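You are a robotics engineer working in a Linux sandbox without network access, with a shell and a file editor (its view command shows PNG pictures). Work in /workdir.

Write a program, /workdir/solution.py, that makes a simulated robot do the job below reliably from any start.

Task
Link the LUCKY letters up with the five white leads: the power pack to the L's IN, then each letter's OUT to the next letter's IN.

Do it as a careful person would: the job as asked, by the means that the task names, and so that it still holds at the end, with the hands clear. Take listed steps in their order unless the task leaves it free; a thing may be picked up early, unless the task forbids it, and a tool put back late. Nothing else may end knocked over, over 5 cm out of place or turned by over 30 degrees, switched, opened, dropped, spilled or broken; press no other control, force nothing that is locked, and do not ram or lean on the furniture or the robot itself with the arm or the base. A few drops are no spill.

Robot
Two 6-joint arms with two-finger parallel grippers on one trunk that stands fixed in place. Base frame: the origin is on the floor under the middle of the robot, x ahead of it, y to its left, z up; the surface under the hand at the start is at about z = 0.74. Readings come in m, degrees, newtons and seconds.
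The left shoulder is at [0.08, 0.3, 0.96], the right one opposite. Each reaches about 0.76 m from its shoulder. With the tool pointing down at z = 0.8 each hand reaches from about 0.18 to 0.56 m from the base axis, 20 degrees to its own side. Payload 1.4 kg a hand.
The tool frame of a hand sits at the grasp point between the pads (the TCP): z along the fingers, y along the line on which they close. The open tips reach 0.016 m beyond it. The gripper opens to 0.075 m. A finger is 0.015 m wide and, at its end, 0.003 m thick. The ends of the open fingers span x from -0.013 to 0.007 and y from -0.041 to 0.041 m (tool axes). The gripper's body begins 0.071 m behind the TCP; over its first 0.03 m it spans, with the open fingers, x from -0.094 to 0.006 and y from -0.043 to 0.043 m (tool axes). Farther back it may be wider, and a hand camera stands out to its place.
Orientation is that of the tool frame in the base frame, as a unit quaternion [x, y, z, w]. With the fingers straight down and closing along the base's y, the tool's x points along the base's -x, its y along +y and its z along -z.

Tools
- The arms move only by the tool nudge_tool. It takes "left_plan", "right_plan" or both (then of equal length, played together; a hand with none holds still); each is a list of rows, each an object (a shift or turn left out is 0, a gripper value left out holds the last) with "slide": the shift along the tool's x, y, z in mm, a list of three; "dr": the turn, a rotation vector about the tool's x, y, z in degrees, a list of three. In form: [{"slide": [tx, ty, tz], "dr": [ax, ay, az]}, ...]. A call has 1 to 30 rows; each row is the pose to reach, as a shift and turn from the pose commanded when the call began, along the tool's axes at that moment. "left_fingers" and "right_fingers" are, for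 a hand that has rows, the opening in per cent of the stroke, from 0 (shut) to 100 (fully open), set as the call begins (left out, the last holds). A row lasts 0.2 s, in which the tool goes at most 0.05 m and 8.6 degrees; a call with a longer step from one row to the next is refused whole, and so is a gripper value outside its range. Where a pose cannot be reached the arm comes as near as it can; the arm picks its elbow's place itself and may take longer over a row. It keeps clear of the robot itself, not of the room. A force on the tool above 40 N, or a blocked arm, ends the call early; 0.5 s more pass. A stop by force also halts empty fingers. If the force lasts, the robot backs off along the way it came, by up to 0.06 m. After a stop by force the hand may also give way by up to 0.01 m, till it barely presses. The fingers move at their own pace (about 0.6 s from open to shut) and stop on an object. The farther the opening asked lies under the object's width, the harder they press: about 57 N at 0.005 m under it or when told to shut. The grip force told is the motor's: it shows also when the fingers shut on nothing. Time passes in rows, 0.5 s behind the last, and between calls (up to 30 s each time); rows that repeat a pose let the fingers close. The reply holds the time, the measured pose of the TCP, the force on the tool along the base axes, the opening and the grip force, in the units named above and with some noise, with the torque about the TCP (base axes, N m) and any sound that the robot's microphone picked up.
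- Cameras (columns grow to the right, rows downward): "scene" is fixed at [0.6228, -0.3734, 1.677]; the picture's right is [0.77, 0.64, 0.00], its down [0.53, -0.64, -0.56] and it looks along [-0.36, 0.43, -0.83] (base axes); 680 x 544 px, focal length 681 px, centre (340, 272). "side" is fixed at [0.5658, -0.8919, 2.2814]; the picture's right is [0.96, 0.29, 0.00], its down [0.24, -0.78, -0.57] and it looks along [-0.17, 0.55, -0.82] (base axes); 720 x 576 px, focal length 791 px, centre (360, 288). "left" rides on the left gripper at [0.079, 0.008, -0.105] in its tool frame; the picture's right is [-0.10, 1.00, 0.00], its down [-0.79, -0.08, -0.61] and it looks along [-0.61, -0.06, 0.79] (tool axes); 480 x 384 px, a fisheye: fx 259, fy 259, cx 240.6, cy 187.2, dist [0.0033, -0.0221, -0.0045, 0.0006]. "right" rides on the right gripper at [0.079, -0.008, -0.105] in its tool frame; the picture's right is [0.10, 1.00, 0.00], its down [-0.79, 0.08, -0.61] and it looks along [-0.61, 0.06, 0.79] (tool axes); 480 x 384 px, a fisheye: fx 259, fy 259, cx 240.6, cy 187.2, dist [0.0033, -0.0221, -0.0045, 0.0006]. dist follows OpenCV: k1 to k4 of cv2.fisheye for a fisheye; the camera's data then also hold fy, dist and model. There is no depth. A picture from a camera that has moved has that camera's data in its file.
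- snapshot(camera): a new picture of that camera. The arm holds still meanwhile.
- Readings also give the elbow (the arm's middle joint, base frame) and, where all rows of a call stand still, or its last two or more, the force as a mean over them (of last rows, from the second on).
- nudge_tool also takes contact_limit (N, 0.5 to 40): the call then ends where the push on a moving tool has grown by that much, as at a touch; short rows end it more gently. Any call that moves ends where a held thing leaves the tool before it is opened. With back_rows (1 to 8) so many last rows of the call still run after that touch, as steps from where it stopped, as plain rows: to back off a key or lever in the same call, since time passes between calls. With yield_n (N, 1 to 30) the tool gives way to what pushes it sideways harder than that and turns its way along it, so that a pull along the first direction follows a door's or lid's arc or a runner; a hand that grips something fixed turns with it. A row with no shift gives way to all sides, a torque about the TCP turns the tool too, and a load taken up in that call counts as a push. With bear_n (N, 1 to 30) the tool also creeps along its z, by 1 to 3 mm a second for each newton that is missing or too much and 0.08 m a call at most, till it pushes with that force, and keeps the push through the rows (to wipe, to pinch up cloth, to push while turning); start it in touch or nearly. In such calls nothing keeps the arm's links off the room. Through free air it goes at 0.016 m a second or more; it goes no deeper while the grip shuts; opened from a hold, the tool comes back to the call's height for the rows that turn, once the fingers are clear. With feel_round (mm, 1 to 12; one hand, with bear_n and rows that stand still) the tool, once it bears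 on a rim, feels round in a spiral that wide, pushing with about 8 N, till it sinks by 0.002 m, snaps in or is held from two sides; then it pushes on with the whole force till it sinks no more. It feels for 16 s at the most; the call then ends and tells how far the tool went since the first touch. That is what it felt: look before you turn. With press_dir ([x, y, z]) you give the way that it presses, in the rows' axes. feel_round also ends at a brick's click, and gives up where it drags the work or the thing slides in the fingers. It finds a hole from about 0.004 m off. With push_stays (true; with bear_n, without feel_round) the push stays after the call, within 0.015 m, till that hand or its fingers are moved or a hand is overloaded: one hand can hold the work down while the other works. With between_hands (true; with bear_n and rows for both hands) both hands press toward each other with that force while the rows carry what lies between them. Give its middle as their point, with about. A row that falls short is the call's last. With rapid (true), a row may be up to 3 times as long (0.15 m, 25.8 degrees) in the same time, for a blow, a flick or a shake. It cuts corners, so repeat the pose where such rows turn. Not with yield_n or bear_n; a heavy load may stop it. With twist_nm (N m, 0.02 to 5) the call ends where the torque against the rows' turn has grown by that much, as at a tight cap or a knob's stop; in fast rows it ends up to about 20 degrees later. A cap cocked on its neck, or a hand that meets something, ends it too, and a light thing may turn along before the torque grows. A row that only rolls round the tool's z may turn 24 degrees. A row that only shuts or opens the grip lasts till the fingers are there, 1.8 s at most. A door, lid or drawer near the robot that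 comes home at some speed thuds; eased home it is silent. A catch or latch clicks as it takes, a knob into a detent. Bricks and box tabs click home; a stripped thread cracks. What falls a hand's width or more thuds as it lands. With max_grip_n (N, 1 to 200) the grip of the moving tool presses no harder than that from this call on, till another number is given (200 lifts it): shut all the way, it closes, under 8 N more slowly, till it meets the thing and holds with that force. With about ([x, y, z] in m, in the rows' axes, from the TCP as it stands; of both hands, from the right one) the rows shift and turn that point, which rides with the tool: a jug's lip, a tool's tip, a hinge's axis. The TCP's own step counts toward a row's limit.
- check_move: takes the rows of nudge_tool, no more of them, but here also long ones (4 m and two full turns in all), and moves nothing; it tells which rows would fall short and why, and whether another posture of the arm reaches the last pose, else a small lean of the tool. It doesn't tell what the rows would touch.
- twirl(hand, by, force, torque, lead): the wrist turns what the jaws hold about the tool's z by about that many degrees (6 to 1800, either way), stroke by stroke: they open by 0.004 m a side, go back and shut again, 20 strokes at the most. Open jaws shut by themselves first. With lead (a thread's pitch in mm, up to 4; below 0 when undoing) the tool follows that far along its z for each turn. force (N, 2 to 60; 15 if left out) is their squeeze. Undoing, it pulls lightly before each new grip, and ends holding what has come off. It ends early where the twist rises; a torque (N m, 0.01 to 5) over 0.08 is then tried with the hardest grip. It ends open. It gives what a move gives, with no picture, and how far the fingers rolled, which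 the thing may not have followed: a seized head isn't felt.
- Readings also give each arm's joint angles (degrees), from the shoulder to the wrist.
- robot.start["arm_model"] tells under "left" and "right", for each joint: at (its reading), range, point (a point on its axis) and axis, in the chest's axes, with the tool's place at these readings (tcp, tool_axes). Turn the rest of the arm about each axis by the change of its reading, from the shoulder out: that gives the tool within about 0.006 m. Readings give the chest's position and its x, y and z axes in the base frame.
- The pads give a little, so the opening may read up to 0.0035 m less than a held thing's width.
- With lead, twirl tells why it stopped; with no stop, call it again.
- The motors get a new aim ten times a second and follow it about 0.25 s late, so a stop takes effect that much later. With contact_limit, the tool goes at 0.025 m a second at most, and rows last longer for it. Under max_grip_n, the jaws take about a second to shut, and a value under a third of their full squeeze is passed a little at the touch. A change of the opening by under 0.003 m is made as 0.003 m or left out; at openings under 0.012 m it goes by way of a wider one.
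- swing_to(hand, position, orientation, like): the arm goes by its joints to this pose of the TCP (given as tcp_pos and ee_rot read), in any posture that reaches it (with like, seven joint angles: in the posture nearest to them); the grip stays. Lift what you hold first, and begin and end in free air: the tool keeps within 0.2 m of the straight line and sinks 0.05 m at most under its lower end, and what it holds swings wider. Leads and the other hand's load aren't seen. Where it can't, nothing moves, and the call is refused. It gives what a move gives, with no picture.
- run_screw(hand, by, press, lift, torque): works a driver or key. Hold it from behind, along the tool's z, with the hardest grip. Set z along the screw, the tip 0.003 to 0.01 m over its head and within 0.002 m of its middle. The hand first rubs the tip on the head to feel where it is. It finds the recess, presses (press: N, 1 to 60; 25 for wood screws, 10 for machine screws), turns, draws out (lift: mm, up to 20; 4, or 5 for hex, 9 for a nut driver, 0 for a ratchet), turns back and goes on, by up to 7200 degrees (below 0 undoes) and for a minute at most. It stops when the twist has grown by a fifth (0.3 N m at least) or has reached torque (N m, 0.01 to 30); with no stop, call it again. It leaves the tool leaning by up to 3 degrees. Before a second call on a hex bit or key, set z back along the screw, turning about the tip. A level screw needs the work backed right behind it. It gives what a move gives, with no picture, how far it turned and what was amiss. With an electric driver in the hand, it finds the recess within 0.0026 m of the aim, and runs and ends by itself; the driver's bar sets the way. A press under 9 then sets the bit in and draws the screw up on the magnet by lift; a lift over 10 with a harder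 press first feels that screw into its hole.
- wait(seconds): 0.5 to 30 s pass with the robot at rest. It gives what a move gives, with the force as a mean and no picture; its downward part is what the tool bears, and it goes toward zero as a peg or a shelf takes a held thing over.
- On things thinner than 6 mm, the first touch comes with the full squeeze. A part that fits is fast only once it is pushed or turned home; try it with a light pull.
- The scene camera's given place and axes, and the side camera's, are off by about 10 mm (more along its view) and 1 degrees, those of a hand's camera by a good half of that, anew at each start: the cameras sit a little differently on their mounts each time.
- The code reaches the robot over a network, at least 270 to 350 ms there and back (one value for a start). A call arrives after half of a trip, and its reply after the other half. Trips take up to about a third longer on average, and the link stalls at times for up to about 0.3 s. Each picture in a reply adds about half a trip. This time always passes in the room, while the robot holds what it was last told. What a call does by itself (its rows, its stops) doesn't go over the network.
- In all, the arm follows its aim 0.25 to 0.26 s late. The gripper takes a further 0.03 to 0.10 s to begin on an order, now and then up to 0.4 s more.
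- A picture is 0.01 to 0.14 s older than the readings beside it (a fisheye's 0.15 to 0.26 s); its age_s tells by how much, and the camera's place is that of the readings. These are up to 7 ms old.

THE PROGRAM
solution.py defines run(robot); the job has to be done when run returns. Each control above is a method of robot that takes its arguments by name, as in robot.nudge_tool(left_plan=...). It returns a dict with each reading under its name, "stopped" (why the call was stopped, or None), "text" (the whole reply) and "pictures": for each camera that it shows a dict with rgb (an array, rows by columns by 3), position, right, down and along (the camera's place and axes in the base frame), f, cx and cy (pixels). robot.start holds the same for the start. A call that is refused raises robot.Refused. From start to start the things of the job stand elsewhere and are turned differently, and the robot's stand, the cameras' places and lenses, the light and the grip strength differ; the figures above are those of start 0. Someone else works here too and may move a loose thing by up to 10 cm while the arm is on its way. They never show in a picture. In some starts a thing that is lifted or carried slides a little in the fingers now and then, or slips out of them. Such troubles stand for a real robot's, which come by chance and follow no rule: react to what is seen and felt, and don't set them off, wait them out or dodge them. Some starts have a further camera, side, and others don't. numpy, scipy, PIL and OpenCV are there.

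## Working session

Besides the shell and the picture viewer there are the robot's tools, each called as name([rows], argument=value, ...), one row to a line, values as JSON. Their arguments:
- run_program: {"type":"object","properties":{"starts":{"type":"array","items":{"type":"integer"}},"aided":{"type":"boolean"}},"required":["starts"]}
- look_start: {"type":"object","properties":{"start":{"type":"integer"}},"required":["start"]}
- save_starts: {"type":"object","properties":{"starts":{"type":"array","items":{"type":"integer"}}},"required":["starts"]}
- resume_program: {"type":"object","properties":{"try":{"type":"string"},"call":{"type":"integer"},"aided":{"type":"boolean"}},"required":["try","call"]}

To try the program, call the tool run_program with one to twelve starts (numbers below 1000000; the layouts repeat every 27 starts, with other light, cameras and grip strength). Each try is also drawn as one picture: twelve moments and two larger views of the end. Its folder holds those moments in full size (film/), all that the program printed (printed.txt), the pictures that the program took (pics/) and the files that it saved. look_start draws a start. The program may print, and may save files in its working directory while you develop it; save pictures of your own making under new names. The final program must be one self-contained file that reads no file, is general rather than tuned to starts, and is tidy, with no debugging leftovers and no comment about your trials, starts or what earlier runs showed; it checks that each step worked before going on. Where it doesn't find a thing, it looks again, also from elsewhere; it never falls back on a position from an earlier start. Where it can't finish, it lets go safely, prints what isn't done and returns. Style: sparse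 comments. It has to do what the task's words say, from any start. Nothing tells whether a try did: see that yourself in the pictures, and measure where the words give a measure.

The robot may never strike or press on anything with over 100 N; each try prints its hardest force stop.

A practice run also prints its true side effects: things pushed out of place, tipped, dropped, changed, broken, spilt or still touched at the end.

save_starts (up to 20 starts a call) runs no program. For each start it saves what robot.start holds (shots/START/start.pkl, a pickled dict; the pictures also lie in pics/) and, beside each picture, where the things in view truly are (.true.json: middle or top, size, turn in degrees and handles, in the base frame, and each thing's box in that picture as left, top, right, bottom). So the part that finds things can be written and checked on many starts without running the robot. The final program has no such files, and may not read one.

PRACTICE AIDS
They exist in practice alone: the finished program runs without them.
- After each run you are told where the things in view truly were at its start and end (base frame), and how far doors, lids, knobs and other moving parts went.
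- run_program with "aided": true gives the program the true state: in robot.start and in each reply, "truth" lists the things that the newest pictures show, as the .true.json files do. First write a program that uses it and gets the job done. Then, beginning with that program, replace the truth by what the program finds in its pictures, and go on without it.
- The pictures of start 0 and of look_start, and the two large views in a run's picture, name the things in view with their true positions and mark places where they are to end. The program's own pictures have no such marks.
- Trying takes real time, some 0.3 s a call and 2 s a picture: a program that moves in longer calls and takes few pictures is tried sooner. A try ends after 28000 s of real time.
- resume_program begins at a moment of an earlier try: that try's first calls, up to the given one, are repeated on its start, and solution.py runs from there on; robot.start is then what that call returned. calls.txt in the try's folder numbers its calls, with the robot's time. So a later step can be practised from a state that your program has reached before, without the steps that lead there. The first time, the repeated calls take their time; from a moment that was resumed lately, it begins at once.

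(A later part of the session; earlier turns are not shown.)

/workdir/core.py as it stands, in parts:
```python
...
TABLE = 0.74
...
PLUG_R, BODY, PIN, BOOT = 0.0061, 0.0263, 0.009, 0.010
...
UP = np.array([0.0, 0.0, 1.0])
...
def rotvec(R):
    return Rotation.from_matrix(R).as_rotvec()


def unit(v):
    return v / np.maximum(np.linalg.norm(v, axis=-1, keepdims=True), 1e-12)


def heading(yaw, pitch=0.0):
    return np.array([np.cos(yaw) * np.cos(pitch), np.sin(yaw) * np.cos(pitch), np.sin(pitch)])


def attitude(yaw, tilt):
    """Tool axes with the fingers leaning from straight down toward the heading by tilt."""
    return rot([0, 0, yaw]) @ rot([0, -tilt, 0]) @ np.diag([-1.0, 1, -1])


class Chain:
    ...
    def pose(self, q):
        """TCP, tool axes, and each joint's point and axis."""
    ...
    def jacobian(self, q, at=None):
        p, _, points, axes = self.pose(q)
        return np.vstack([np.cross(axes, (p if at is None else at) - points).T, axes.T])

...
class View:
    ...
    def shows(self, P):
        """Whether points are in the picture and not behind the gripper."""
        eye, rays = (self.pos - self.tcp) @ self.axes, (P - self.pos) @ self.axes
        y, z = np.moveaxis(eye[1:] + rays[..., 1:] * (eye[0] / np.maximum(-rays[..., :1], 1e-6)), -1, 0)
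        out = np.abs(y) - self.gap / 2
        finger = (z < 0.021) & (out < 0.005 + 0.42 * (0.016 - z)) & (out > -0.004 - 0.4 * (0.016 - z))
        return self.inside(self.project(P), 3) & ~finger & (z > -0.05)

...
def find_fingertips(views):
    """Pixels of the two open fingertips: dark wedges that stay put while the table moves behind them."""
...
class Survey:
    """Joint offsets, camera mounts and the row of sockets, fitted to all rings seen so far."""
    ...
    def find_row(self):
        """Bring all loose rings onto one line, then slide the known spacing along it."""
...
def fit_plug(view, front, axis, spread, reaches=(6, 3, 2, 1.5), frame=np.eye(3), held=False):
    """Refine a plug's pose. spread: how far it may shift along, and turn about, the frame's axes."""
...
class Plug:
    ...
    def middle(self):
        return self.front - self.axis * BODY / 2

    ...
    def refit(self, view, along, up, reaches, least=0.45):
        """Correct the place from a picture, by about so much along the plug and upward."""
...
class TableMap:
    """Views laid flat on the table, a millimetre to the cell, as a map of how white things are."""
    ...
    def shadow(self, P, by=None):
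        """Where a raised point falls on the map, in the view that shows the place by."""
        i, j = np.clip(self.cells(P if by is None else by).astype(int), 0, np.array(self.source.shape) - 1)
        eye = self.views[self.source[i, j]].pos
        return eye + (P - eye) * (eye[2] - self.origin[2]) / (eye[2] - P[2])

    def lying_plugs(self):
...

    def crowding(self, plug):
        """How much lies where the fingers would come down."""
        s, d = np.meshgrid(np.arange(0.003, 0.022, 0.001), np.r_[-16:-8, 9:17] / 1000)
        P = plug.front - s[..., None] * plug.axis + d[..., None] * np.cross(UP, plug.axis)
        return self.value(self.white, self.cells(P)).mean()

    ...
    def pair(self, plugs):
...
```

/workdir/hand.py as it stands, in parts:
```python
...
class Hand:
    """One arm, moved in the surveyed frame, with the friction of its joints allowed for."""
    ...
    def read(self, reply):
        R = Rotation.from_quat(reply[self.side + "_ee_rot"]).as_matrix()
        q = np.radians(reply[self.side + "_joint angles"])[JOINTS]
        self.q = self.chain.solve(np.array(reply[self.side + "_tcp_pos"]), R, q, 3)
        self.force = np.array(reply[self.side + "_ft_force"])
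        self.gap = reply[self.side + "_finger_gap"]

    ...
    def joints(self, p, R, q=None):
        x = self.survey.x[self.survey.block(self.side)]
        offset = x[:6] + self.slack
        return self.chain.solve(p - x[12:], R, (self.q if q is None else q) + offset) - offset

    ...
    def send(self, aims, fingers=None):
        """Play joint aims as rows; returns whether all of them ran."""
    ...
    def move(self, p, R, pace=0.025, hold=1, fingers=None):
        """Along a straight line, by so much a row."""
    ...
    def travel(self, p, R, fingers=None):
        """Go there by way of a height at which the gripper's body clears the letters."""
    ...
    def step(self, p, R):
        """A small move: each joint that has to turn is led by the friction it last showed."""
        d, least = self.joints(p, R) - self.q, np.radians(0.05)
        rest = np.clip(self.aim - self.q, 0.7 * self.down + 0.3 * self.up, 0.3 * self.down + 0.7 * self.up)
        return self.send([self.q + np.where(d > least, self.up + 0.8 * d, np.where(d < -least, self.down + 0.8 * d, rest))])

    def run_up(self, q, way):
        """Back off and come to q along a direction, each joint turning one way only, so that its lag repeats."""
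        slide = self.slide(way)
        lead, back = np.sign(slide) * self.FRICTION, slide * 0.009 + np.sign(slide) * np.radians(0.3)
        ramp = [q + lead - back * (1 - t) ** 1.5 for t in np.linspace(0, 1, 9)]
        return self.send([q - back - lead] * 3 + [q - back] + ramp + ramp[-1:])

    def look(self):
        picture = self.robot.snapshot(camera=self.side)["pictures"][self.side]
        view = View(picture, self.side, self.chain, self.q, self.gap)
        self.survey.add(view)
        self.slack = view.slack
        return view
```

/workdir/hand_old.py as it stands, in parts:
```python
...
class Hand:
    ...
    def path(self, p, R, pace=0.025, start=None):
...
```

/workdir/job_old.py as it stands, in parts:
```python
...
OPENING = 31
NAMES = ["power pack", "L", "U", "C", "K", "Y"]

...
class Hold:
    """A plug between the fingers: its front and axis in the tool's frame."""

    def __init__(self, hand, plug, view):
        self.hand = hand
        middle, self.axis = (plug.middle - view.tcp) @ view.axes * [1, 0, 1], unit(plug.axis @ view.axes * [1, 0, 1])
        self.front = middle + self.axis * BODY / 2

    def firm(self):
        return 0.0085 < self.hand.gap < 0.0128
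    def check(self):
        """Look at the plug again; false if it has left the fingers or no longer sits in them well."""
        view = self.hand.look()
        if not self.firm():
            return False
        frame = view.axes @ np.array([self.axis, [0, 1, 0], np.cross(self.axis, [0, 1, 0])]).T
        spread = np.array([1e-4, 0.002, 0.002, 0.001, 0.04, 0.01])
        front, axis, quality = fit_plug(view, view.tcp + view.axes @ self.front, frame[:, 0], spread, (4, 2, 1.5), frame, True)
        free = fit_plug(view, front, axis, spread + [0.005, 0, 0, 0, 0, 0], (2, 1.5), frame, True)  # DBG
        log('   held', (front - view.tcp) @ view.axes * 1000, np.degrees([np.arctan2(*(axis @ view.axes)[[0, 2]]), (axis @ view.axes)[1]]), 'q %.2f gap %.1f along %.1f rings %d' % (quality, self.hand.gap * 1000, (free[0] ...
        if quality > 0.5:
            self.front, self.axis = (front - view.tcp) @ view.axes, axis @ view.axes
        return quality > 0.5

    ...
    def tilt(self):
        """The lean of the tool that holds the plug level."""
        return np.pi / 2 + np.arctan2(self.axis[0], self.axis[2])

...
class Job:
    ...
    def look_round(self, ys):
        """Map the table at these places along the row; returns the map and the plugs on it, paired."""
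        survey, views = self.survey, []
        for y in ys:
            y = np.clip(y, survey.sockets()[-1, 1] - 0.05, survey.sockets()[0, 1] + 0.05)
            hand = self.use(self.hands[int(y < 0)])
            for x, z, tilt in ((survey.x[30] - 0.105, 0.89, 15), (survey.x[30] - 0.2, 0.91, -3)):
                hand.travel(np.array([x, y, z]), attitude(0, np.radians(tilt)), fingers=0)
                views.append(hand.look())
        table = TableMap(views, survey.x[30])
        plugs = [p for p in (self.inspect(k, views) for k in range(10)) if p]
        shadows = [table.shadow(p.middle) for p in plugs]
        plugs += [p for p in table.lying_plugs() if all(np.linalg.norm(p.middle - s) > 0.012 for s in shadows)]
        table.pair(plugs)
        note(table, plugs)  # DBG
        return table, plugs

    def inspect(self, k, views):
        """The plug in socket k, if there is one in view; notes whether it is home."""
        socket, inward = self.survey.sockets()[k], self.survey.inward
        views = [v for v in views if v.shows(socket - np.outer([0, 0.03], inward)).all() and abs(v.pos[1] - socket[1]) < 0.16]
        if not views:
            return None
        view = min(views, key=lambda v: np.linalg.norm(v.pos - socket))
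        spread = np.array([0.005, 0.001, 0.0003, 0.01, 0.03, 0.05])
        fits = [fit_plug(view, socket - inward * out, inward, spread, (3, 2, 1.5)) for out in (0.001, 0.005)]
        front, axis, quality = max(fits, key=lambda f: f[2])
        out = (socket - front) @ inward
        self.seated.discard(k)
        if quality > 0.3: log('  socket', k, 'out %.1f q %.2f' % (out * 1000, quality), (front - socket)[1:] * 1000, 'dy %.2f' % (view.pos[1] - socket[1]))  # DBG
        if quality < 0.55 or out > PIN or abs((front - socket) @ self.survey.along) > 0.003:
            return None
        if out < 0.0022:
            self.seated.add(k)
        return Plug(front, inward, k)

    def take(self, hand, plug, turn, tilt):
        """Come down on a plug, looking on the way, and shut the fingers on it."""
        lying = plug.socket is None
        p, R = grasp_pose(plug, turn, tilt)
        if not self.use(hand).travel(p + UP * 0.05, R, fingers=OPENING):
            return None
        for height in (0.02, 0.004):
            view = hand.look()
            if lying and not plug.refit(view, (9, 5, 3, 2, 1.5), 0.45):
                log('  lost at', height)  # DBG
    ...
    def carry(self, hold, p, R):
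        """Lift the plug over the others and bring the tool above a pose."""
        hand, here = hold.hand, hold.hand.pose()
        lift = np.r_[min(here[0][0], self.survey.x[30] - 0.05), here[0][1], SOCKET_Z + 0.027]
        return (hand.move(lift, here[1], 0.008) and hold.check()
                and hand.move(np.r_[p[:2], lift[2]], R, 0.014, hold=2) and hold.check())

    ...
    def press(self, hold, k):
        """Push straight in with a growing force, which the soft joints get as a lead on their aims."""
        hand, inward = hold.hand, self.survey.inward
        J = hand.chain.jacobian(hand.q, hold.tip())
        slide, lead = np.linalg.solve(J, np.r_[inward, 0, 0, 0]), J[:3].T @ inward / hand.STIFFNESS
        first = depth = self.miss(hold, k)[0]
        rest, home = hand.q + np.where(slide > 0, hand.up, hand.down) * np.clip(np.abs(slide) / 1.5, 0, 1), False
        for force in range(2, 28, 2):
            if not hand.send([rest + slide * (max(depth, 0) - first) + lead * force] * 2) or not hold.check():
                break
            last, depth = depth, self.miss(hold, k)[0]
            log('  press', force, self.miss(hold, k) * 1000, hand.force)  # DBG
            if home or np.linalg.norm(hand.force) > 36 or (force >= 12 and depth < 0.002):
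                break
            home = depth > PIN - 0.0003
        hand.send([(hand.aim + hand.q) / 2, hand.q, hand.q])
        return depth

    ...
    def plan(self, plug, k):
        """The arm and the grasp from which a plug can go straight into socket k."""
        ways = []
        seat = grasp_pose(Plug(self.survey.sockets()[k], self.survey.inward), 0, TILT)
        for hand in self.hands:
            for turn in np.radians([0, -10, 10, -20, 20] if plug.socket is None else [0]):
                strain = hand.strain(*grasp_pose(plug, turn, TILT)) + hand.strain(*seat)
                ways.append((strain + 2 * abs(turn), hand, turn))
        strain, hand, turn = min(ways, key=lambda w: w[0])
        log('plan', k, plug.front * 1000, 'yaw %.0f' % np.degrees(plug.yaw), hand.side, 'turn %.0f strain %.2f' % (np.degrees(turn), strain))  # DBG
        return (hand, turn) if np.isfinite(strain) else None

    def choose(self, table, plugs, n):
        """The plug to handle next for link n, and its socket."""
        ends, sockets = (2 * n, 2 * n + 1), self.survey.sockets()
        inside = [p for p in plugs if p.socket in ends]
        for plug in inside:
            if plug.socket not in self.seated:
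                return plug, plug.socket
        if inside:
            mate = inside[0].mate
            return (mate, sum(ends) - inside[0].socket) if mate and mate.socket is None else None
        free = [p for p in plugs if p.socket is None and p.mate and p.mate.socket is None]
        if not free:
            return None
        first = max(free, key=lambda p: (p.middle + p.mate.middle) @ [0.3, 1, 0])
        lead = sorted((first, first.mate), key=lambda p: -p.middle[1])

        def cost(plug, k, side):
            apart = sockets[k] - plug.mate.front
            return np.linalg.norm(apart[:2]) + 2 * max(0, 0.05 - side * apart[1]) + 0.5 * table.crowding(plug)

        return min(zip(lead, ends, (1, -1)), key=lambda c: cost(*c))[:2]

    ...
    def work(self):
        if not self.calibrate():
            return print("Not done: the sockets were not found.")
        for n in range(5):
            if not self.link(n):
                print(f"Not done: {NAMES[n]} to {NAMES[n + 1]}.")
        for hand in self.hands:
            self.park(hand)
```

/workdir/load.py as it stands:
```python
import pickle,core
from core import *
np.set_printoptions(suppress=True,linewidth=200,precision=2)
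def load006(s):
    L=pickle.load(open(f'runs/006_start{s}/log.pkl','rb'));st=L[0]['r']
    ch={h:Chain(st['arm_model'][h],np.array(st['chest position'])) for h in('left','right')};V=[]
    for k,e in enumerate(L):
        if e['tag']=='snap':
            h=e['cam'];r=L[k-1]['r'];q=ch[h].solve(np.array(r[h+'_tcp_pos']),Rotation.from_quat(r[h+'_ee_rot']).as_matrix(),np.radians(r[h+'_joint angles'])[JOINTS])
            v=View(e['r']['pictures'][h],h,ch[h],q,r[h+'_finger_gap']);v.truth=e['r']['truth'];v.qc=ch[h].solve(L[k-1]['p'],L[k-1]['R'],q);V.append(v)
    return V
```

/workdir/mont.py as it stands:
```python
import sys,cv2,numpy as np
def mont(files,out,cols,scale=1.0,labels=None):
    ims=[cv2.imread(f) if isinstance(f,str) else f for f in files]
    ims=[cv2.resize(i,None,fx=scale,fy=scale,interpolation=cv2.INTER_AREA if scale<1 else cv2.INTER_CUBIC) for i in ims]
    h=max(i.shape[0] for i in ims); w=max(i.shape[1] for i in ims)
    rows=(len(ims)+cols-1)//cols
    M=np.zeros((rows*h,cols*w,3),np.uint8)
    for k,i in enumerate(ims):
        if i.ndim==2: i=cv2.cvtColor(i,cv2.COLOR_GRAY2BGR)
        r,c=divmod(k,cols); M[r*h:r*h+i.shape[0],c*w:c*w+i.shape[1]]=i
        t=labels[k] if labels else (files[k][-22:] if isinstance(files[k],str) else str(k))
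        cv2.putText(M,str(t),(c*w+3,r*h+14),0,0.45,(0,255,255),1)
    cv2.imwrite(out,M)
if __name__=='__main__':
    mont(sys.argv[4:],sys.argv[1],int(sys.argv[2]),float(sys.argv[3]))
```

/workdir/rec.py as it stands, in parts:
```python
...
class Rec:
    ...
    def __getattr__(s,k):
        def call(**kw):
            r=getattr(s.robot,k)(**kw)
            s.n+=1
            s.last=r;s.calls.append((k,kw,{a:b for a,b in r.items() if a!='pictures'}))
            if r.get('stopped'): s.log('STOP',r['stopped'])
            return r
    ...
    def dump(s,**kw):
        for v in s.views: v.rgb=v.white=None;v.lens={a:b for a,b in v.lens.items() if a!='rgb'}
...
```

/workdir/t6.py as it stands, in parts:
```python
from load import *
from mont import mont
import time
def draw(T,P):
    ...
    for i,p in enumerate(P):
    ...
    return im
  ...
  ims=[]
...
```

```bash
cd /workdir && cat > job.py <<'E'
from hand import *
from itertools import product
log = lambda *a: None  # DBG
note = lambda *a: None  # DBG

TILT = np.radians(46)
PINCH = np.array([-0.001, 0, 0.0115])
OPENING = 31
NAMES = ["power pack", "L", "U", "C", "K", "Y"]


def grasp_pose(plug, turn, tilt):
    R = attitude(plug.yaw + turn, tilt)
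    return plug.front - plug.axis * 0.012 - R @ PINCH, R


class Hold:
    """A plug between the fingers: its front and axis in the tool's frame."""

    def __init__(self, hand, plug, view):
        self.hand = hand
        middle, self.axis = (plug.middle - view.tcp) @ view.axes * [1, 0, 1], unit(plug.axis @ view.axes * [1, 0, 1])
        self.front = middle + self.axis * BODY / 2

    def firm(self):
        return 0.0085 < self.hand.gap < 0.0128

    def check(self):
        """Look at the plug again; false if it has left the fingers or no longer sits in them well."""
        view = self.hand.look()
        if not self.firm():
            log('   gap', self.hand.gap)  # DBG
            return False
        frame = view.axes @ np.array([self.axis, [0, 1, 0], np.cross(self.axis, [0, 1, 0])]).T
        spread = np.array([1e-4, 0.002, 0.002, 0.001, 0.04, 0.01])
        front, axis, quality = fit_plug(view, view.tcp + view.axes @ self.front, frame[:, 0], spread, (4, 2, 1.5), frame, True)
        free = fit_plug(view, front, axis, spread + [0.005, 0, 0, 0, 0, 0], (2, 1.5), frame, True)  # DBG
        log('   held', (front - view.tcp) @ view.axes * 1000, np.degrees([np.arctan2(*(axis @ view.axes)[[0, 2]]), (axis @ view.axes)[1]]), 'q %.2f gap %.1f along %.1f rings %d' % (quality, self.hand.gap * 1000, (free[0] - front) @ axis * 1000, len(view.rings)))  # DBG
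        if quality > 0.5:
            self.front, self.axis = (front - view.tcp) @ view.axes, axis @ view.axes
        return quality > 0.5

    @property
    def tilt(self):
        """The lean of the tool that holds the plug level."""
        return np.pi / 2 + np.arctan2(self.axis[0], self.axis[2])

    def tip(self):
        p, R = self.hand.pose()
        return p + R @ (self.front + self.axis * PIN)


class Job:
    def __init__(self, robot):
        self.survey = Survey()
        self.hands = [Hand(robot, side, self.survey) for side in ("left", "right")]
        self.seated = set()

    def use(self, hand):
        for other in self.hands:
            if other is not hand:
                self.park(other)
        return hand

    def park(self, hand):
        if not hand.parked:
            hand.parked = hand.travel(np.array([0.3, 0.3 * hand.sign, 0.9]), attitude(0, 0))

    def calibrate(self):
        stations = np.array([(32, 30, 87, 0, -10), (30, 15, 87, 0, -10), (30, 2, 86, -15, 5), (33, -5, 85, -20, 38),
                             (31, 10, 85, 25, 30), (36, 20, 85, -20, 38), (33, 27, 85, 10, 35), (30, 29, 88, 0, 0)])
        for shift in ((0, 0, 0), (2, -3, 1), (-1, -1, 3)):
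            for hand in self.hands:
                self.use(hand)
                for x, y, z, yaw, tilt in stations + np.r_[shift, 0, 0]:
                    R = attitude(np.radians(yaw * hand.sign), np.radians(tilt))
                    hand.travel(np.array([x, y * hand.sign, z]) / 100, R, 100)
                    self.survey.views.append(hand.look())
                views = [v for v in self.survey.views if v.side == hand.side]
                tips = find_fingertips(views)
                if tips is not None:
                    self.survey.tips[hand.side] = views[0], tips
            if self.survey.find_row() and len(self.survey.tips) == 2:
                log('row', self.survey.trials, self.survey.x[30:] * 1000, *['\n    %s %s' % (np.degrees(x[:9]), x[9:] * 1000) for x in (self.survey.x[:15], self.survey.x[15:30])])  # DBG
                return True
            log('ROW not found', getattr(self.survey, 'trials', None), list(self.survey.tips))  # DBG
        return False

    def look_round(self, ys):
        """Map the table at these places along the row; returns the map and the plugs on it, paired."""
        survey, views = self.survey, []
        for y in np.clip(ys, survey.sockets()[-1, 1] - 0.08, survey.sockets()[0, 1] + 0.08):
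            hand = self.use(self.hands[int(y < 0)])
            for x, z, tilt in ((survey.x[30] - 0.105, 0.89, 15), (survey.x[30] - 0.2, 0.91, -3)):
                hand.travel(np.array([x, y, z]), attitude(0, np.radians(tilt)), 0)
                views.append(hand.look())
        table = TableMap(views, survey.x[30])
        plugs = [p for p in (self.inspect(k, views) for k in range(10)) if p]
        raised = [p.middle for p in plugs] + [survey.sockets()[k] - survey.inward * BODY / 2 for k in self.seated]
        plugs += [p for p in table.lying_plugs()
                  if all(np.linalg.norm(p.middle - table.shadow(P, p.middle)) > 0.013 for P in raised)]
        table.pair(plugs)
        note(table, plugs)  # DBG
        return table, plugs

    def inspect(self, k, views):
        """The plug in socket k, if there is one in view; notes whether it is home."""
        socket, inward = self.survey.sockets()[k], self.survey.inward
        near = [v for v in views if v.shows(socket - np.outer([0, 0.03], inward)).all() and abs(v.pos[1] - socket[1]) < 0.16]
        spread = np.array([0.005, 0.001, 0.0003, 0.01, 0.03, 0.05])
        for view in sorted(near, key=lambda v: np.linalg.norm(v.pos - socket))[:2]:
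            fits = [fit_plug(view, socket - inward * out, inward, spread, (3, 2, 1.5)) for out in (0.001, 0.005)]
            front, axis, quality = max(fits, key=lambda f: f[2])
            out = (socket - front) @ inward
            if quality > 0.45: log('  socket', k, 'out %.1f q %.2f' % (out * 1000, quality), (front - socket)[1:] * 1000, 'dy %.2f' % (view.pos[1] - socket[1]))  # DBG
            if quality > 0.6 and out < PIN and abs((front - socket) @ self.survey.along) < 0.003:
                (self.seated.add if out < 0.0015 else self.seated.discard)(k)
                return Plug(front, inward, k)
        if any(k in v.rings for v in near):
            self.seated.discard(k)
        return None

    def take(self, hand, plug, turn, tilt):
        """Come down on a plug, looking on the way, and shut the fingers on it."""
        lying = plug.socket is None
        p, R = grasp_pose(plug, turn, tilt)
        if not self.use(hand).travel(p + UP * 0.055, R, OPENING):
            return None
        for height, along in ((0.022, 0.0015), (0.004, 0.0007)):
            view = hand.look()
            if lying and not plug.refit(view, along, 0.0007, (9, 5, 3, 2, 1.5)):
                log('  LOST at', height, plug.last)  # DBG
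                return None
            log('  refit', *getattr(plug, 'last', ()))  # DBG
            p, R = grasp_pose(plug, turn, tilt)
            if not hand.move(p + UP * height, R, 0.008, 2):
                return None
            for _ in range(3):
                off = hand.pose()[0] - p
                if abs(off @ R[:, 1]) < 0.0025 and np.linalg.norm(off[:2]) < 0.005:
                    break
                if not hand.step(p + UP * max(off[2], height), R):
                    return None
        for _ in range(5):
            if not hand.step(p - UP * 0.0008 * lying, R):
                return None
            off = hand.pose()[0] - p
            log('  down', off * 1000, hand.force)  # DBG
            if abs(off[2]) < 0.001 and abs(off @ plug.axis) < 0.0018 and abs(off @ R[:, 1]) < 0.003:
                break
        view = hand.look()
        if lying:
            plug.refit(view, 0.0005, 0.001, (4, 2, 1.5))
            log('  refit', *plug.last)  # DBG
        hold = Hold(hand, plug, view)
        hand.send([hand.aim] * 2, 0)
        log('  shut', hold.front * 1000, hand.gap)  # DBG
        return hold if hold.firm() else None

    def let_go(self, hand):
        hand.send([hand.q] * 2, OPENING + 6)
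        p, R = hand.pose()
        hand.move(np.r_[min(p[0], self.survey.x[30] - 0.024), p[1], p[2] + 0.03], R, 0.01)

    def carry(self, hold, p, R):
        """Lift the plug over the others and bring the tool above a pose."""
        hand, (here, now) = hold.hand, hold.hand.pose()
        lift = np.r_[min(here[0], self.survey.x[30] - 0.05), here[1], here[2] + 0.038]
        return hand.move(lift, now, 0.008) and hand.move(np.r_[p[:2], lift[2]], R, 0.014, 2) and hold.firm()

    def put_down(self, hold):
        hand = hold.hand
        p, R = hand.pose()
        if hand.gap > 0.003:
            p[0] = min(p[0], self.survey.x[30] - 0.06)
            hand.move(p, R, 0.008)
            hand.move(np.r_[p[:2], TABLE + PLUG_R + 0.001 - (R @ PINCH)[2]], R, 0.008, 2)
        self.let_go(hand)

    def miss(self, hold, k):
        """How deep the pin's tip is in a socket, and how it lies off the socket's axis."""
        off = hold.tip() - self.survey.sockets()[k]
        depth = off @ self.survey.inward
        log('  tip', np.r_[depth, off[1:]] * 1000, hold.hand.force)  # DBG
        return depth, off - depth * self.survey.inward

    def facing(self, hold, k, out):
        R = attitude(self.survey.yaw, hold.tilt)
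        return self.survey.sockets()[k] - self.survey.inward * out - R @ (hold.front + hold.axis * PIN), R

    def creep(self, hold, k):
        """Go on along the axis till the pin bears; false if it strays."""
        hand = hold.hand
        first, off = self.miss(hold, k)
        for gone in np.arange(0.003, 0.02, 0.003):
            shift = hand.slide(0.003 * self.survey.inward - 0.5 * off)
            if not hand.send([hand.aim + shift * t for t in (0.4, 0.8, 1)]) or not hold.check():
                return False
            depth, off = self.miss(hold, k)
            if np.linalg.norm(off) > 0.0016:
                return False
            if depth < first + gone - 0.0028 or depth > 0.005:
                break
        return True

    def press(self, hold, k, enough=PIN + 0.001):
        """Push straight in with a growing force, which the soft joints get as a lead on their aims."""
        hand, inward = hold.hand, self.survey.inward
        slide, lead = hand.slide(inward), hand.chain.jacobian(hand.q, hold.tip())[:3].T @ inward / hand.STIFFNESS
        first = depth = self.miss(hold, k)[0]
        rest, inside = hand.q + np.clip(slide / 1.5, -1, 1) * hand.FRICTION, False
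        for force in (2, 5, 9, 13, 17, 20, 23, 25):
            log('  press', force)  # DBG
            if not hand.send([rest + slide * (depth - first) + lead * force] * 2) or not hold.check():
                break
            last, (depth, off) = depth, self.miss(hold, k)
            if force < 10 and np.linalg.norm(off) > 0.002:
                break
            inside = force > 5
            if np.linalg.norm(hand.force) > 35 or (inside and depth > enough and depth < last + 0.0012):
                break
        hand.send([(hand.aim + hand.q) / 2, hand.q, hand.q])
        return inside and hold.firm()

    def plug_in(self, hold, k):
        hand = hold.hand
        if not (hold.check() and self.carry(hold, *self.facing(hold, k, 0.022)) and hold.check()
                and hand.move(*self.facing(hold, k, 0.016), 0.008) and hold.check()):
            return False
        goal = hand.joints(*self.facing(hold, k, 0.005))
        for gain in (0.9,) + (0.6,) * 9:
            log('  run up')  # DBG
            if abs(hold.tilt - TILT) > np.radians(7) or not hand.run_up(goal, self.survey.inward) or not hold.check():
                return False
            off = self.miss(hold, k)[1]
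            goal = goal - gain * hand.slide(off)
            if np.linalg.norm(off) < 0.0012 and self.creep(hold, k) and self.press(hold, k):
                return True
        return False

    def direct(self, plug, k):
        """The arm and the turn of the grasp from which a plug can go straight into socket k."""
        seat = grasp_pose(Plug(self.survey.sockets()[k], self.survey.inward), 0, TILT)
        turns = np.radians([0, -10, 10, -20, 20, -28, 28] if plug.socket is None else [0])
        ways = [(hand.strain(*grasp_pose(plug, turn, TILT)) + hand.strain(*seat) + 2 * abs(turn), hand, turn)
                for hand, turn in product(self.hands, turns)]
        strain, hand, turn = min(ways, key=lambda w: w[0])
        log('direct', k, plug.front * 1000, 'yaw %.0f' % np.degrees(plug.yaw), hand.side, 'turn %.0f strain %.2f' % (np.degrees(turn), strain))  # DBG
        return (hand, turn) if np.isfinite(strain) else None

    def detour(self, table, plug, k):
        """The arm, turn, tilt and free spot for first laying a plug in front of socket k."""
        survey, spots, ways = self.survey, [], []
        for out, shift, yaw in product(np.arange(0.06, 0.14, 0.015), np.arange(-0.16, 0.17, 0.02), (0, -0.6, 0.6, -1.3, 1.3)):
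            front = survey.sockets()[k] - survey.inward * out + survey.along * shift
            spot = Plug(np.r_[front[:2], TABLE + PLUG_R], heading(yaw))
            spots.append((8 * out + 10 * abs(shift) + 2 * abs(yaw) + 6 * table.crowding(spot, 0), spot))
        spots.sort(key=lambda s: s[0])
        for hand, tilt, turn in product(self.hands, np.radians([30, 15, 0, -15]), np.radians([0, -20, 20, 180])):
            p, R = grasp_pose(plug, turn, tilt)
            strain = hand.strain(p, R) + 2 * abs(np.sin(turn))
            for cost, spot in spots if np.isfinite(strain) else ():
                if ways and strain + cost > min(w[0] for w in ways):
                    break
                end = grasp_pose(spot, turn, tilt)
                if np.linalg.norm(rotvec(R.T @ end[1])) < 2.4 and np.isfinite(hand.strain(*end)):
                    ways.append((strain + cost, hand, turn, tilt, spot))
                    break
        return min(ways, key=lambda w: w[0])[1:] if ways else None

    def handle(self, table, plug, k):
        """One go at bringing a plug to socket k; false if no arm can take it."""
        way = self.direct(plug, k)
        if way:
            hand, turn = way
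            hold = self.take(hand, plug, turn, TILT)
            if hold and plug.socket is not None:
                self.press(hold, k, np.inf)
            if hold and plug.socket is None and not self.plug_in(hold, k):
                log('FAILED', k)  # DBG
                self.put_down(hold)
            else:
                self.let_go(hand)
            return True
        way = plug.socket is None and self.detour(table, plug, k)
        if not way:
            log('NO WAY')  # DBG
            return False
        hand, turn, tilt, spot = way
        log('DETOUR', hand.side, np.degrees([turn, tilt, spot.yaw]), spot.front * 1000)  # DBG
        hold = self.take(hand, plug, turn, tilt)
        if hold:
            self.carry(hold, *grasp_pose(spot, turn, tilt))
            self.put_down(hold)
        else:
            self.let_go(hand)
        return True

    def choose(self, table, plugs, n):
        """The plug to handle next for link n, and its socket."""
        ends, sockets = (2 * n, 2 * n + 1), self.survey.sockets()
        inside = [p for p in plugs if p.socket in ends]
        for plug in inside:
            if plug.socket not in self.seated:
                return plug, plug.socket
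        if inside:
            mate = inside[0].mate
            return (mate, sum(ends) - inside[0].socket) if mate and mate.socket is None else None
        free = [p for p in plugs if p.socket is None and p.mate and p.mate.socket is None]
        if not free or self.seated & set(ends):
            return None
        first = max(free, key=lambda p: (p.middle + p.mate.middle) @ [0.3, 1, 0])
        lead = sorted((first, first.mate), key=lambda p: -p.middle[1])

        def cost(plug, k, side):
            apart = sockets[k] - plug.mate.front
            return np.linalg.norm(apart[:2]) + 2 * max(0, 0.05 - side * apart[1]) + 0.5 * table.crowding(plug)

        return min(zip(lead, ends, (1, -1)), key=lambda c: cost(*c))[:2]

    def link(self, n):
        y, lost = self.survey.sockets()[2 * n:2 * n + 2, 1].mean(), 0
        for _ in range(12):
            table, plugs = self.look_round(y + np.array([[0], [0.07, -0.07], [0.2, 0.03, -0.14]][lost]))
            if {2 * n, 2 * n + 1} <= self.seated:
                log('LINK', n, [(p.socket, p.mate and p.mate.socket) for p in plugs if p.socket is not None])  # DBG
                return True
            choice = self.choose(table, plugs, n)
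            lost = 0 if choice and self.handle(table, *choice) else lost + 1
            if lost > 2:
                break
        return False

    def work(self):
        if not self.calibrate():
            return print("Not done: the sockets were not found.")
        for n in range(5):
            if not self.link(n):
                print(f"Not done: {NAMES[n]} to {NAMES[n + 1]}.")
        for hand in self.hands:
            self.park(hand)
E
python3 - <<'E'
s=open('/workdir/core.py').read()
s=s.replace('''    def crowding(self, plug):
        """How much lies where the fingers would come down."""
        s, d = np.meshgrid(np.arange(0.003, 0.022, 0.001), np.r_[-16:-8, 9:17] / 1000)''','''    def crowding(self, plug, clear=0.009):
        """How much lies where the fingers would come down, farther than clear from the plug's axis."""
        s, d = np.meshgrid(np.arange(0.003, 0.024, 0.001), np.outer([-1, 1], np.arange(clear, 0.017, 0.001)))''')
open('/workdir/core.py','w').write(s)
E
cat > devrun.py <<'E'
import job,hand,core,cv2,numpy as np,traceback,time
from rec import Rec
from t6 import draw
def go(robot):
    robot=Rec(robot);job.log=robot.log;n=[0];t=time.time()
    def note(T,P):
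        cv2.imwrite('map%02d.png'%n[0],draw(T,P));robot.log('MAP',n[0],*['%s(%d,%d,%d)%s'%('' if p.socket is None else 'S%d'%p.socket,*np.round(p.front[:2]*1000),round(np.degrees(p.yaw)),'>%d'%P.index(p.mate) if p.mate else '') for p in P]);n[0]+=1
    job.note=note;J=job.Job(robot)
    try: J.work()
    finally: robot.log('END',sorted(J.seated),'%.0f s'%(time.time()-t));robot.dump(S=J.survey)
E
cat > solution.py <<'E'
import sys; sys.path.insert(0,'/workdir')
from devrun import go
def run(robot): go(robot)
E
python3 - <<'E'
import re
s=open('/workdir/rec.py').read()
s=s.replace("if r.get('stopped'): s.log('STOP',r['stopped'])","if r.get('stopped'): s.log('STOP',r['stopped'][:110])\n            if 'out of reach' in r.get('text',''): s.log('SHORT',r['text'][r['text'].find('out of reach'):].split('\\n')[0][45:150])")
open('/workdir/rec.py','w').write(s)
E
python3 -c "import job"
```

```text
(no output)
```

run_program(starts=[0], aided=true)

```text
start 0: the program ran to its end; ended at 1334 s after 939 calls; force stops 3, the hardest at 60 N; side effects: none; picture: runs/013_start0/film.png
truly, at the start (base frame, m): link lead middle [0.304, 0.309, 0.743]; barrel plug middle [0.384, 0.342, 0.746], turned -83.0 degrees; barrel plug middle [0.389, 0.294, 0.746], turned -83.0 degrees; link lead middle [0.292, 0.221, 0.743]; barrel plug middle [0.377, 0.212, 0.746], turned -112.0 degrees; barrel plug middle [0.36, 0.168, 0.746], turned -112.0 degrees; link lead middle [0.24, 0.073, 0.743]; barrel plug middle [0.325, 0.088, 0.746], turned -96.0 degrees; barrel plug middle [0.32, 0.04, 0.746], turned -96.0 degrees; link lead middle [0.254, -0.11, 0.743]; barrel plug middle [0.312, -0.046, 0.746], turned -58.0 degrees; barrel plug middle [0.337, -0.086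, 0.746], turned -58.0 degrees; link lead middle [0.249, -0.217, 0.743]; barrel plug middle [0.32, -0.169, 0.746], turned -72.0 degrees; barrel plug middle [0.335, -0.214, 0.746], turned -72.0 degrees; peg board middle [0.375, -0.475, 0.856], turned 0.0 degrees
truly, at the end (base frame, m): link lead middle [0.381, 0.314, 0.754]; barrel plug middle [0.461, 0.355, 0.766], turned -90.0 degrees; barrel plug middle [0.461, 0.272, 0.766], turned -90.0 degrees; link lead middle [0.38, 0.182, 0.755]; barrel plug middle [0.461, 0.218, 0.766], turned -90.0 degrees; barrel plug middle [0.461, 0.147, 0.766], turned -90.0 degrees; link lead middle [0.38, 0.058, 0.754]; barrel plug middle [0.461, 0.093, 0.766], turned -90.0 degrees; barrel plug middle [0.461, 0.022, 0.765], turned -91.0 degrees; link lead middle [0.365, -0.044, 0.749]; barrel plug middle [0.461, -0.032, 0.766], turned -90.0 degrees; barrel plug middle [0.421, -0.109, 0.746], turned -115.0 degrees; link lead middle [0.379, -0.194, 0.755]; barrel plug middle [0.46, -0.157, 0.766], turned -89.0 degrees; barrel plug middle [0.461, -0.228, 0.766], turned -90.0 degrees; peg board middle [0.375, -0.475, 0.856], turned 0.0 degrees
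Not done: C to K.
```

```bash
cd /workdir && d=$(ls -d runs/* | tail -1); grep -v "held\|tip\|press\|run up\|refit\|down\|socket" $d/out.txt | cut -c1-200
```

```text
[33] row (np.int64(87), 87, 87) [464.16 358.63   1.26] 
    [ 0.57  0.65  0.18  1.81  1.67 -2.12 -0.29  0.09 -0.  ] [1.98 2.74 3.79 1.36 1.16 1.36] 
    [ 0.03  0.74  0.18  0.88 -0.61  6.13 -0.6  -0.2  -0.14] [ 2.34  5.73 11.34 -1.36 -1.16  2.83]
[38] MAP 0 (392,300,6)>4 (380,210,-23)>2 (365,163,-20)>1 (330,84,-8) (387,347,6)>0
[38] direct 0 [386.96 347.35 746.11] yaw 6 left turn 0 strain 0.80
[51]   shut [-7.33  0.   18.93] 0.0109
[91] MAP 1 S0(465,358,0)>1 (405,281,-30)>0 (380,210,-22)>4 (331,84,-10) (362,166,-21)>2
[91] direct 1 [405.12 281.42 746.09] yaw -30 left turn 0 strain 0.66
[101]   shut [-8.48  0.   19.96] 0.0111
[145] MAP 2 S0(465,358,0)>1 S1(465,275,0)>0 (380,210,-22)>3 (365,164,-20)>2 (330,85,-6)
[145] LINK 0 [(0, 1), (1, 0)]
[149] MAP 3 S1(465,276,0) (362,166,-22)>5 (329,89,-6)>3 (323,40,-6)>2 (314,-38,29) (380,211,-22)>1 (168,319,-90)
[149] direct 3 [362.37 165.97 746.1 ] yaw -22 left turn 0 strain 0.77
[159]   shut [-9.2   0.   20.76] 0.0107
[201] MAP 4 S0(465,359,0)>1 S1(465,276,0)>0 S3(465,151,0)>6 (329,89,-6)>4 (324,41,-6)>3 (314,-37,33) (399,233,35)>2
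[201] direct 2 [399.12 233.16 746.1 ] yaw 35 left turn 0 strain 0.58
[211]   shut [-9.94 -0.   20.84] 0.0111
[249] MAP 5 S1(465,275,0) S2(465,221,0)>2 S3(465,150,0)>1 (324,40,-8)>4 (329,89,-7)>3 (315,-39,31)
[249] LINK 1 [(1, None), (2, 3), (3, 2)]
[253] MAP 6 S2(465,222,0)>7 S3(465,151,0) (329,90,-6)>4 (314,-36,33)>5 (324,42,-6)>2 (340,-76,33)>3 (324,-165,14) (463,159,0)>0
[253] direct 5 [323.55  41.96 746.1 ] yaw -6 left turn -28 strain 1.78
[266]   shut [-8.67  0.   20.24] 0.0111
[304] MAP 7 S2(465,222,0)>1 S3(465,151,0)>0 S5(464,25,0)>3 (358,123,59)>2 (340,-78,31)>5 (314,-35,33)>4 (324,-165,15)
[304] direct 4 [358.01 123.39 746.11] yaw 59 left turn -10 strain 1.17
[313]   shut [-9.05  0.   20.18] 0.0111
[355] MAP 8 S2(465,221,0)>1 S3(465,150,0)>0 S4(465,96,0)>3 S5(464,25,0)>2 (314,-36,33)>5 (340,-77,32)>4 (324,-165,15)
[355] LINK 2 [(2, 3), (3, 2), (4, 5), (5, 4)]
[360] MAP 9 S5(465,25,0) (340,-75,32)>2 (313,-34,32)>1 (323,-162,19)>4 (339,-207,18)>3 (469,33,-11)
[360] direct 6 [313.35 -34.26 746.12] yaw 32 right turn 0 strain 0.80
[370]   shut [-9.01  0.   20.98] 0.0112
[420] MAP 10 S5(465,25,0) S6(465,-29,0)>2 (378,-120,-50)>1 (323,-162,19)>4 (339,-207,19)>3
[420] direct 7 [ 378.45 -119.54  746.1 ] yaw -50 right turn 0 strain 0.65
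[430]   shut [-8.32  0.   20.78] 0.0111
[434] FAILED 7
[443] MAP 11 S5(464,25,0) S6(465,-29,0)>4 (323,-162,19)>3 (339,-207,19)>2 (424,-110,-24)>1
[443] direct 7 [ 423.67 -109.59  746.12] yaw -24 right turn 0 strain 0.52
[452]   shut [-9.38  0.   20.16] 0.0111
[456] FAILED 7
[465] MAP 12 S5(464,26,0) S6(465,-29,0)>4 (323,-162,19)>3 (339,-207,18)>2 (424,-113,-26)>1 (469,170,10)
[465] direct 7 [ 424.03 -112.83  746.11] yaw -26 right turn 0 strain 0.52
[475]   shut [-8.78  0.   19.81] 0.0111
[479] FAILED 7
[488] MAP 13 S5(464,26,0) S6(465,-28,0)>4 (323,-162,18)>3 (339,-207,19)>2 (423,-112,-23)>1
[488] direct 7 [ 423.29 -112.2   746.1 ] yaw -23 right turn 0 strain 0.51
[497]   shut [-9.3   0.   20.09] 0.0111
[501] FAILED 7
[510] MAP 14 S5(465,26,0)>5 S6(465,-28,0)>4 (323,-162,19)>3 (339,-207,19)>2 (426,-111,-21)>1 (469,113,7)>0
[510] direct 7 [ 425.8  -111.33  746.11] yaw -21 right turn 0 strain 0.51
[519]   shut [-9.44  0.   20.03] 0.0111
[523] FAILED 7
[532] MAP 15 S5(465,25,0) S6(465,-29,0)>4 (323,-162,18)>3 (339,-207,19)>2 (426,-110,-23)>1 (467,36,12) (469,170,12)
[532] direct 7 [ 425.87 -109.84  746.11] yaw -23 right turn 0 strain 0.52
[541]   shut [-9.75  0.   20.7 ] 0.0109
[545] FAILED 7
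[554] MAP 16 S5(465,25,0) S6(465,-29,0)>4 (323,-162,19)>3 (339,-207,19)>2 (427,-109,-21)>1 (470,171,11)
[554] direct 7 [ 426.83 -108.96  746.1 ] yaw -21 right turn 0 strain 0.51
[563]   shut [-8.88  0.   19.83] 0.0111
[567] FAILED 7
[576] MAP 17 S5(465,25,0) S6(465,-29,0)>4 (323,-162,19)>3 (339,-207,18)>2 (425,-112,-25)>1
[576] direct 7 [ 424.96 -112.28  746.11] yaw -25 right turn 0 strain 0.52
[585]   shut [-8.49  0.   20.53] 0.0111
[589] FAILED 7
[598] MAP 18 S5(465,25,0) S6(465,-28,0)>4 (323,-162,19)>3 (339,-207,19)>2 (425,-113,-25)>1
[598] direct 7 [ 424.84 -112.57  746.12] yaw -25 right turn 0 strain 0.52
[608]   shut [-8.52  0.   19.37] 0.0109
[612] FAILED 7
[621] MAP 19 S5(464,25,0) S6(465,-29,0)>4 (323,-162,19)>3 (339,-207,19)>2 (424,-112,-25)>1
[621] direct 7 [ 424.47 -112.25  746.1 ] yaw -25 right turn 0 strain 0.52
[631]   shut [-8.46  0.   19.75] 0.0111
[635] FAILED 7
[644] MAP 20 S5(465,25,0) S6(465,-29,0)>4 (323,-161,18)>3 (339,-207,18)>2 (425,-112,-25)>1
[644] direct 7 [ 424.73 -112.02  746.1 ] yaw -25 right turn 0 strain 0.52
[657]   shut [-7.76 -0.   19.91] 0.0111
[661] FAILED 7
[670] MAP 21 (339,-206,19)>1 (323,-160,19)>0 (423,-111,-26) (467,45,10)
[670] direct 8 [ 323.46 -159.91  746.1 ] yaw 19 right turn 10 strain 1.47
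[680] STOP stopped in row 1 (right hand): the force on the tool passed its limit at 60 N (the readings are from after the
[687] MAP 22 (324,-160,19)>1 (339,-206,18)>0 (423,-111,-26) (469,45,10)
[687] direct 8 [ 323.51 -159.86  746.11] yaw 19 right turn 10 strain 1.46
[697] STOP stopped in row 1 (right hand): the force on the tool passed its limit at 48 N (the readings are from after the
[704] MAP 23 (323,-160,18)>1 (339,-206,19)>0 (423,-111,-26)
[704] direct 8 [ 323.49 -159.96  746.11] yaw 18 right turn 10 strain 1.47
[714] STOP stopped in row 1 (right hand): the force on the tool passed its limit at 48 N (the readings are from after the
[721] MAP 24 (339,-206,19)>1 (324,-160,20)>0 (423,-111,-27) (465,45,13)
[721] direct 8 [ 323.54 -159.74  746.11] yaw 20 right turn 10 strain 1.46
[734]   shut [-6.8  -0.   18.78] 0.0111
[738] FAILED 8
[747] MAP 25 (422,-165,-17)>1 (369,-237,-36)>0 (423,-111,-26)
[747] direct 9 [ 369.45 -237.16  746.12] yaw -36 right turn 0 strain 0.60
[758]   shut [-8.45 -0.   19.73] 0.0113
[762] FAILED 9
[771] MAP 26 (424,-162,6)>1 (425,-224,0)>0 (423,-111,-26)
[771] direct 9 [ 424.53 -224.4   746.11] yaw 0 right turn 0 strain 0.62
[781]   shut [-8.7 -0.  19.4] 0.0107
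[785] FAILED 9
[794] MAP 27 (424,-162,7)>1 (423,-229,-1)>0 (423,-111,-25)
[794] direct 9 [ 422.69 -228.87  746.11] yaw -1 right turn 0 strain 0.63
[803]   shut [-10.13   0.    19.97] 0.0107
[807] FAILED 9
[816] MAP 28 (424,-162,7)>1 (422,-227,0)>0 (423,-111,-27)
[816] direct 9 [ 421.96 -226.97  746.1 ] yaw 0 right turn 0 strain 0.63
[826]   shut [-8.31  0.   19.17] 0.0113
[862] MAP 29 S9(465,-224,0)>1 (426,-157,16)>0 (423,-111,-27)
[862] direct 8 [ 426.32 -157.2   746.1 ] yaw 16 right turn 0 strain 0.57
[871]   shut [-11.46   0.    20.4 ] 0.0111
[905] MAP 30 S8(460,-153,0) S9(465,-224,0)>2 (463,-149,0)>1 (423,-111,-26) (470,45,10)
[905] direct 8 [ 460.17 -153.28  764.87] yaw 0 right turn 0 strain 0.53
[914]   shut [-9.46  0.   21.16] 0.0111
[938] MAP 31 S8(464,-153,0) S9(465,-224,0)>2 (463,-150,0)>1 (423,-111,-26)
[938] LINK 4 [(8, None), (9, None)]
[939] END [0, 1, 2, 3, 4, 5, 6, 8, 9] 1213 s
```

```bash
cd /workdir && d=runs/013_start0; awk -F'[][]' '($2>=420&&$2<=457)||($2>=670&&$2<=680)||($2>=721&&$2<=738)||($2>=862&&$2<=938)' $d/out.txt | grep -v "MAP\|direct" | cut -c1-130; ls $d/pics | grep -E "^43[0-9]_.*png"
```

```text
[420]   socket 5 out -0.2 q 1.00 [-0.36  0.4 ] dy -0.10
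[420]   socket 6 out -0.7 q 1.00 [-0.26  0.25] dy -0.04
[423]   refit [-1.53  0.4  -0.17] 0.84375
[426]   refit [0.03 0.05 0.59] 0.8223348
[428]   down [ 0.07 -0.09  0.56] [-1.6 -2.4  2.7]
[429]   refit [-0.05  0.29 -0.08] 0.6195657
[430]   shut [-8.32  0.   20.78] 0.0111
[431]    held [-8.36 -0.53 20.72] [-45.42  -0.52] q 0.92 gap 11.1 along -4.5 rings 1
[434]    held [-9.03 -0.59 20.01] [-47.96  -0.69] q 0.30 gap 11.1 along -3.9 rings 2
[434] FAILED 7
[443]   socket 5 out 0.3 q 1.00 [-0.2   0.34] dy -0.10
[443]   socket 6 out -0.4 q 1.00 [-0.15  0.25] dy -0.04
[446]   refit [-0.23  0.24  0.37] 1.0
[448]   refit [-0.35 -0.32 -0.13] 0.9666052
[450]   down [0.1  0.17 0.27] [0.  1.4 2.1]
[451]   refit [ 0.08  0.14 -0.07] 0.7098987
[452]   shut [-9.38  0.   20.16] 0.0111
[453]    held [-7.94 -0.96 21.55] [-43.13   0.11] q 0.70 gap 11.1 along -4.3 rings 1
[456]    held [-8.69 -0.36 20.78] [-47.07   0.13] q 0.45 gap 11.1 along -4.0 rings 2
[456] FAILED 7
[673]   refit [ 0.66 -0.29  1.14] 1.0
[675]   refit [-0.13  0.41  0.41] 1.0
[680] STOP stopped in row 1 (right hand): the force on the tool passed its limit at 60 N (the readings are from after the
[724]   refit [ 0.78 -0.33  1.04] 0.96875
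[727]   refit [-0.32  0.13  0.3 ] 0.87626255
[731]   down [4.69 4.42 0.81] [0.2 0.3 4.2]
[732]   down [0.93 1.08 0.31] [ 1.5 -0.3  3. ]
[733]   refit [-0.02  0.17  0.36] 0.7011974
[734]   shut [-6.8  -0.   18.78] 0.0111
[735]    held [-7.22 -0.28 18.37] [-42.92  -0.52] q 0.87 gap 11.1 along -2.2 rings 2
[738]    held [-7.52 -0.77 18.06] [-45.6   -0.64] q 0.45 gap 11.1 along -4.1 rings 2
[738] FAILED 8
[862]   socket 9 out -0.5 q 1.00 [0.01 0.31] dy 0.03
[865]   refit [-0.05 -0.09 -0.06] 0.96875
[867]   refit [0.29 0.04 0.18] 1.0
[869]   down [ 0.36 -0.09  0.2 ] [-3.7 -1.8  4.6]
[870]   refit [ 0.07 -0.11 -0.18] 0.9375
[871]   shut [-11.46   0.    20.4 ] 0.0111
[872]    held [-8.11 -0.31 23.67] [-44.71  -0.37] q 0.77 gap 11.1 along -7.8 rings 0
[875]    held [-7.85 -0.55 23.92] [-45.07  -0.62] q 0.56 gap 11.1 along -8.4 rings 1
[877]    held [-8.61 -0.12 23.16] [-45.44  -0.61] q 0.70 gap 11.1 along -8.3 rings 1
[877]   run up
[879]    held [-8.09 -0.79 23.67] [-44.86  -0.88] q 0.66 gap 11.1 along -8.3 rings 1
[879]   tip [-3.9  -0.83 -2.1 ] [-5.5 -0.7  3.1]
[879]   run up
[881]    held [-8.51 -0.46 23.25] [-46.28  -1.  ] q 0.67 gap 11.1 along -7.5 rings 1
[881]   tip [-4.91  0.09  0.23] [-5.6 -1.4  2.7]
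[881]   tip [-4.91  0.09  0.23] [-5.6 -1.4  2.7]
[883]    held [-8.36 -0.58 23.4 ] [-45.28  -0.85] q 0.77 gap 11.1 along -8.1 rings 1
[883]   tip [-1.01 -0.37  0.14] [-5.7 -0.6  2.7]
[885]    held [-7.8  -0.91 23.95] [-44.75  -1.11] q 0.79 gap 11.1 along -8.3 rings 1
[885]   tip [ 1.92  0.19 -0.18] [-5.5 -2.   2.8]
[887]    held [-7.83 -0.71 23.91] [-44.05  -1.55] q 0.78 gap 11.1 along -8.4 rings 1
[887]   tip [ 4.61 -0.42 -1.24] [-5.4 -1.7  2.2]
[889]    held [-8.09 -1.03 23.66] [-44.21  -1.25] q 0.73 gap 11.1 along -8.0 rings 1
[889]   tip [ 6.18 -0.05 -1.1 ] [-5.1 -1.5  2.8]
[889]   tip [ 6.18 -0.05 -1.1 ] [-5.1 -1.5  2.8]
[889]   press 2
[891]    held [-7.97 -1.11 23.77] [-44.41  -1.23] q 0.77 gap 11.1 along -8.4 rings 1
[891]   tip [ 6.92 -0.01 -1.13] [-5.7 -1.6  3.4]
[891]   press 5
[893]    held [-7.99 -0.81 23.75] [-44.16  -1.24] q 0.73 gap 11.1 along -8.9 rings 1
[893]   tip [ 8.25  0.02 -1.18] [-9.9 -2.   3.8]
[893]   press 9
[895]    held [-7.65 -0.77 24.07] [-44.16  -1.4 ] q 0.72 gap 11.1 along -8.8 rings 1
[895]   tip [ 9.49  0.1  -1.19] [-13.   -2.3   1.1]
[895]   press 13
[897]    held [-8.02 -1.09 23.71] [-44.36  -1.42] q 0.73 gap 11.1 along -9.1 rings 1
[897]   tip [10.68 -0.07 -1.  ] [-16.9  -1.7   2.2]
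[905]   socket 8 out 4.6 q 1.00 [ 0.08 -0.13] dy -0.04
[905]   socket 9 out -0.5 q 1.00 [0.21 0.01] dy 0.03
[908]   refit
[910]   refit
[912]   down [-0.77 -0.7   0.69] [-0.9  1.1  3.1]
[914]   shut [-9.46  0.   21.16] 0.0111
[914]   tip [ 4.01  0.78 -0.26] [-1.7  2.4  4.7]
[914]   press 2
[916]    held [-9.77 -0.2  20.84] [-41.68   0.26] q 0.88 gap 11.1 along -3.8 rings 1
[916]   tip [ 4.67  0.68 -0.42] [-10.9  -3.3   5.4]
[916]   press 5
[918]    held [-9.42 -0.36 21.14] [-41.3    0.62] q 0.87 gap 11.1 along -3.9 rings 1
[918]   tip [ 4.75  0.89 -0.67] [-14.6  -2.2   6.2]
[918]   press 9
[920]    held [-9.48 -0.06 21.07] [-41.21   0.69] q 0.84 gap 11.1 along -4.0 rings 1
[920]   tip [ 4.95  0.98 -0.54] [-16.1  -2.4   4.6]
[920]   press 13
[922]    held [-9.81 -0.15 20.77] [-42.     0.35] q 0.90 gap 11.1 along -3.2 rings 1
[922]   tip [ 5.5   0.91 -0.18] [-19.5  -3.    4.9]
[922]   press 17
[924]    held [-9.82 -0.41 20.75] [-41.68   0.14] q 0.90 gap 11.1 along -2.6 rings 1
[924]   tip [ 5.73  0.79 -0.21] [-21.5  -2.6   3.2]
[924]   press 20
[926]    held [-9.53 -0.48 21.01] [-41.89   0.12] q 0.93 gap 11.1 along -3.3 rings 1
[926]   tip [ 6.37  0.69 -0.13] [-24.3  -3.6   2.8]
[926]   press 23
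[928]    held [-9.74 -0.39 20.81] [-41.55   0.22] q 0.90 gap 11.1 along -2.8 rings 1
[928]   tip [ 7.72  1.13 -0.17] [-24.5  -3.3   2. ]
[928]   press 25
[930]    held [-9.89 -0.46 20.67] [-41.71   0.18] q 0.86 gap 11.1 along -3.6 rings 1
[930]   tip [ 9.45  0.7  -0.  ] [-27.7  -3.8  -0.3]
[938]   socket 8 out 0.5 q 1.00 [0.18 0.21] dy -0.04
[938]   socket 9 out -0.4 q 1.00 [0.07 0.3 ] dy 0.03
[938] LINK 4 [(8, None), (9, None)]
431_right.png
433_right.png
435_right.png
437_right.png
439_right.png
```

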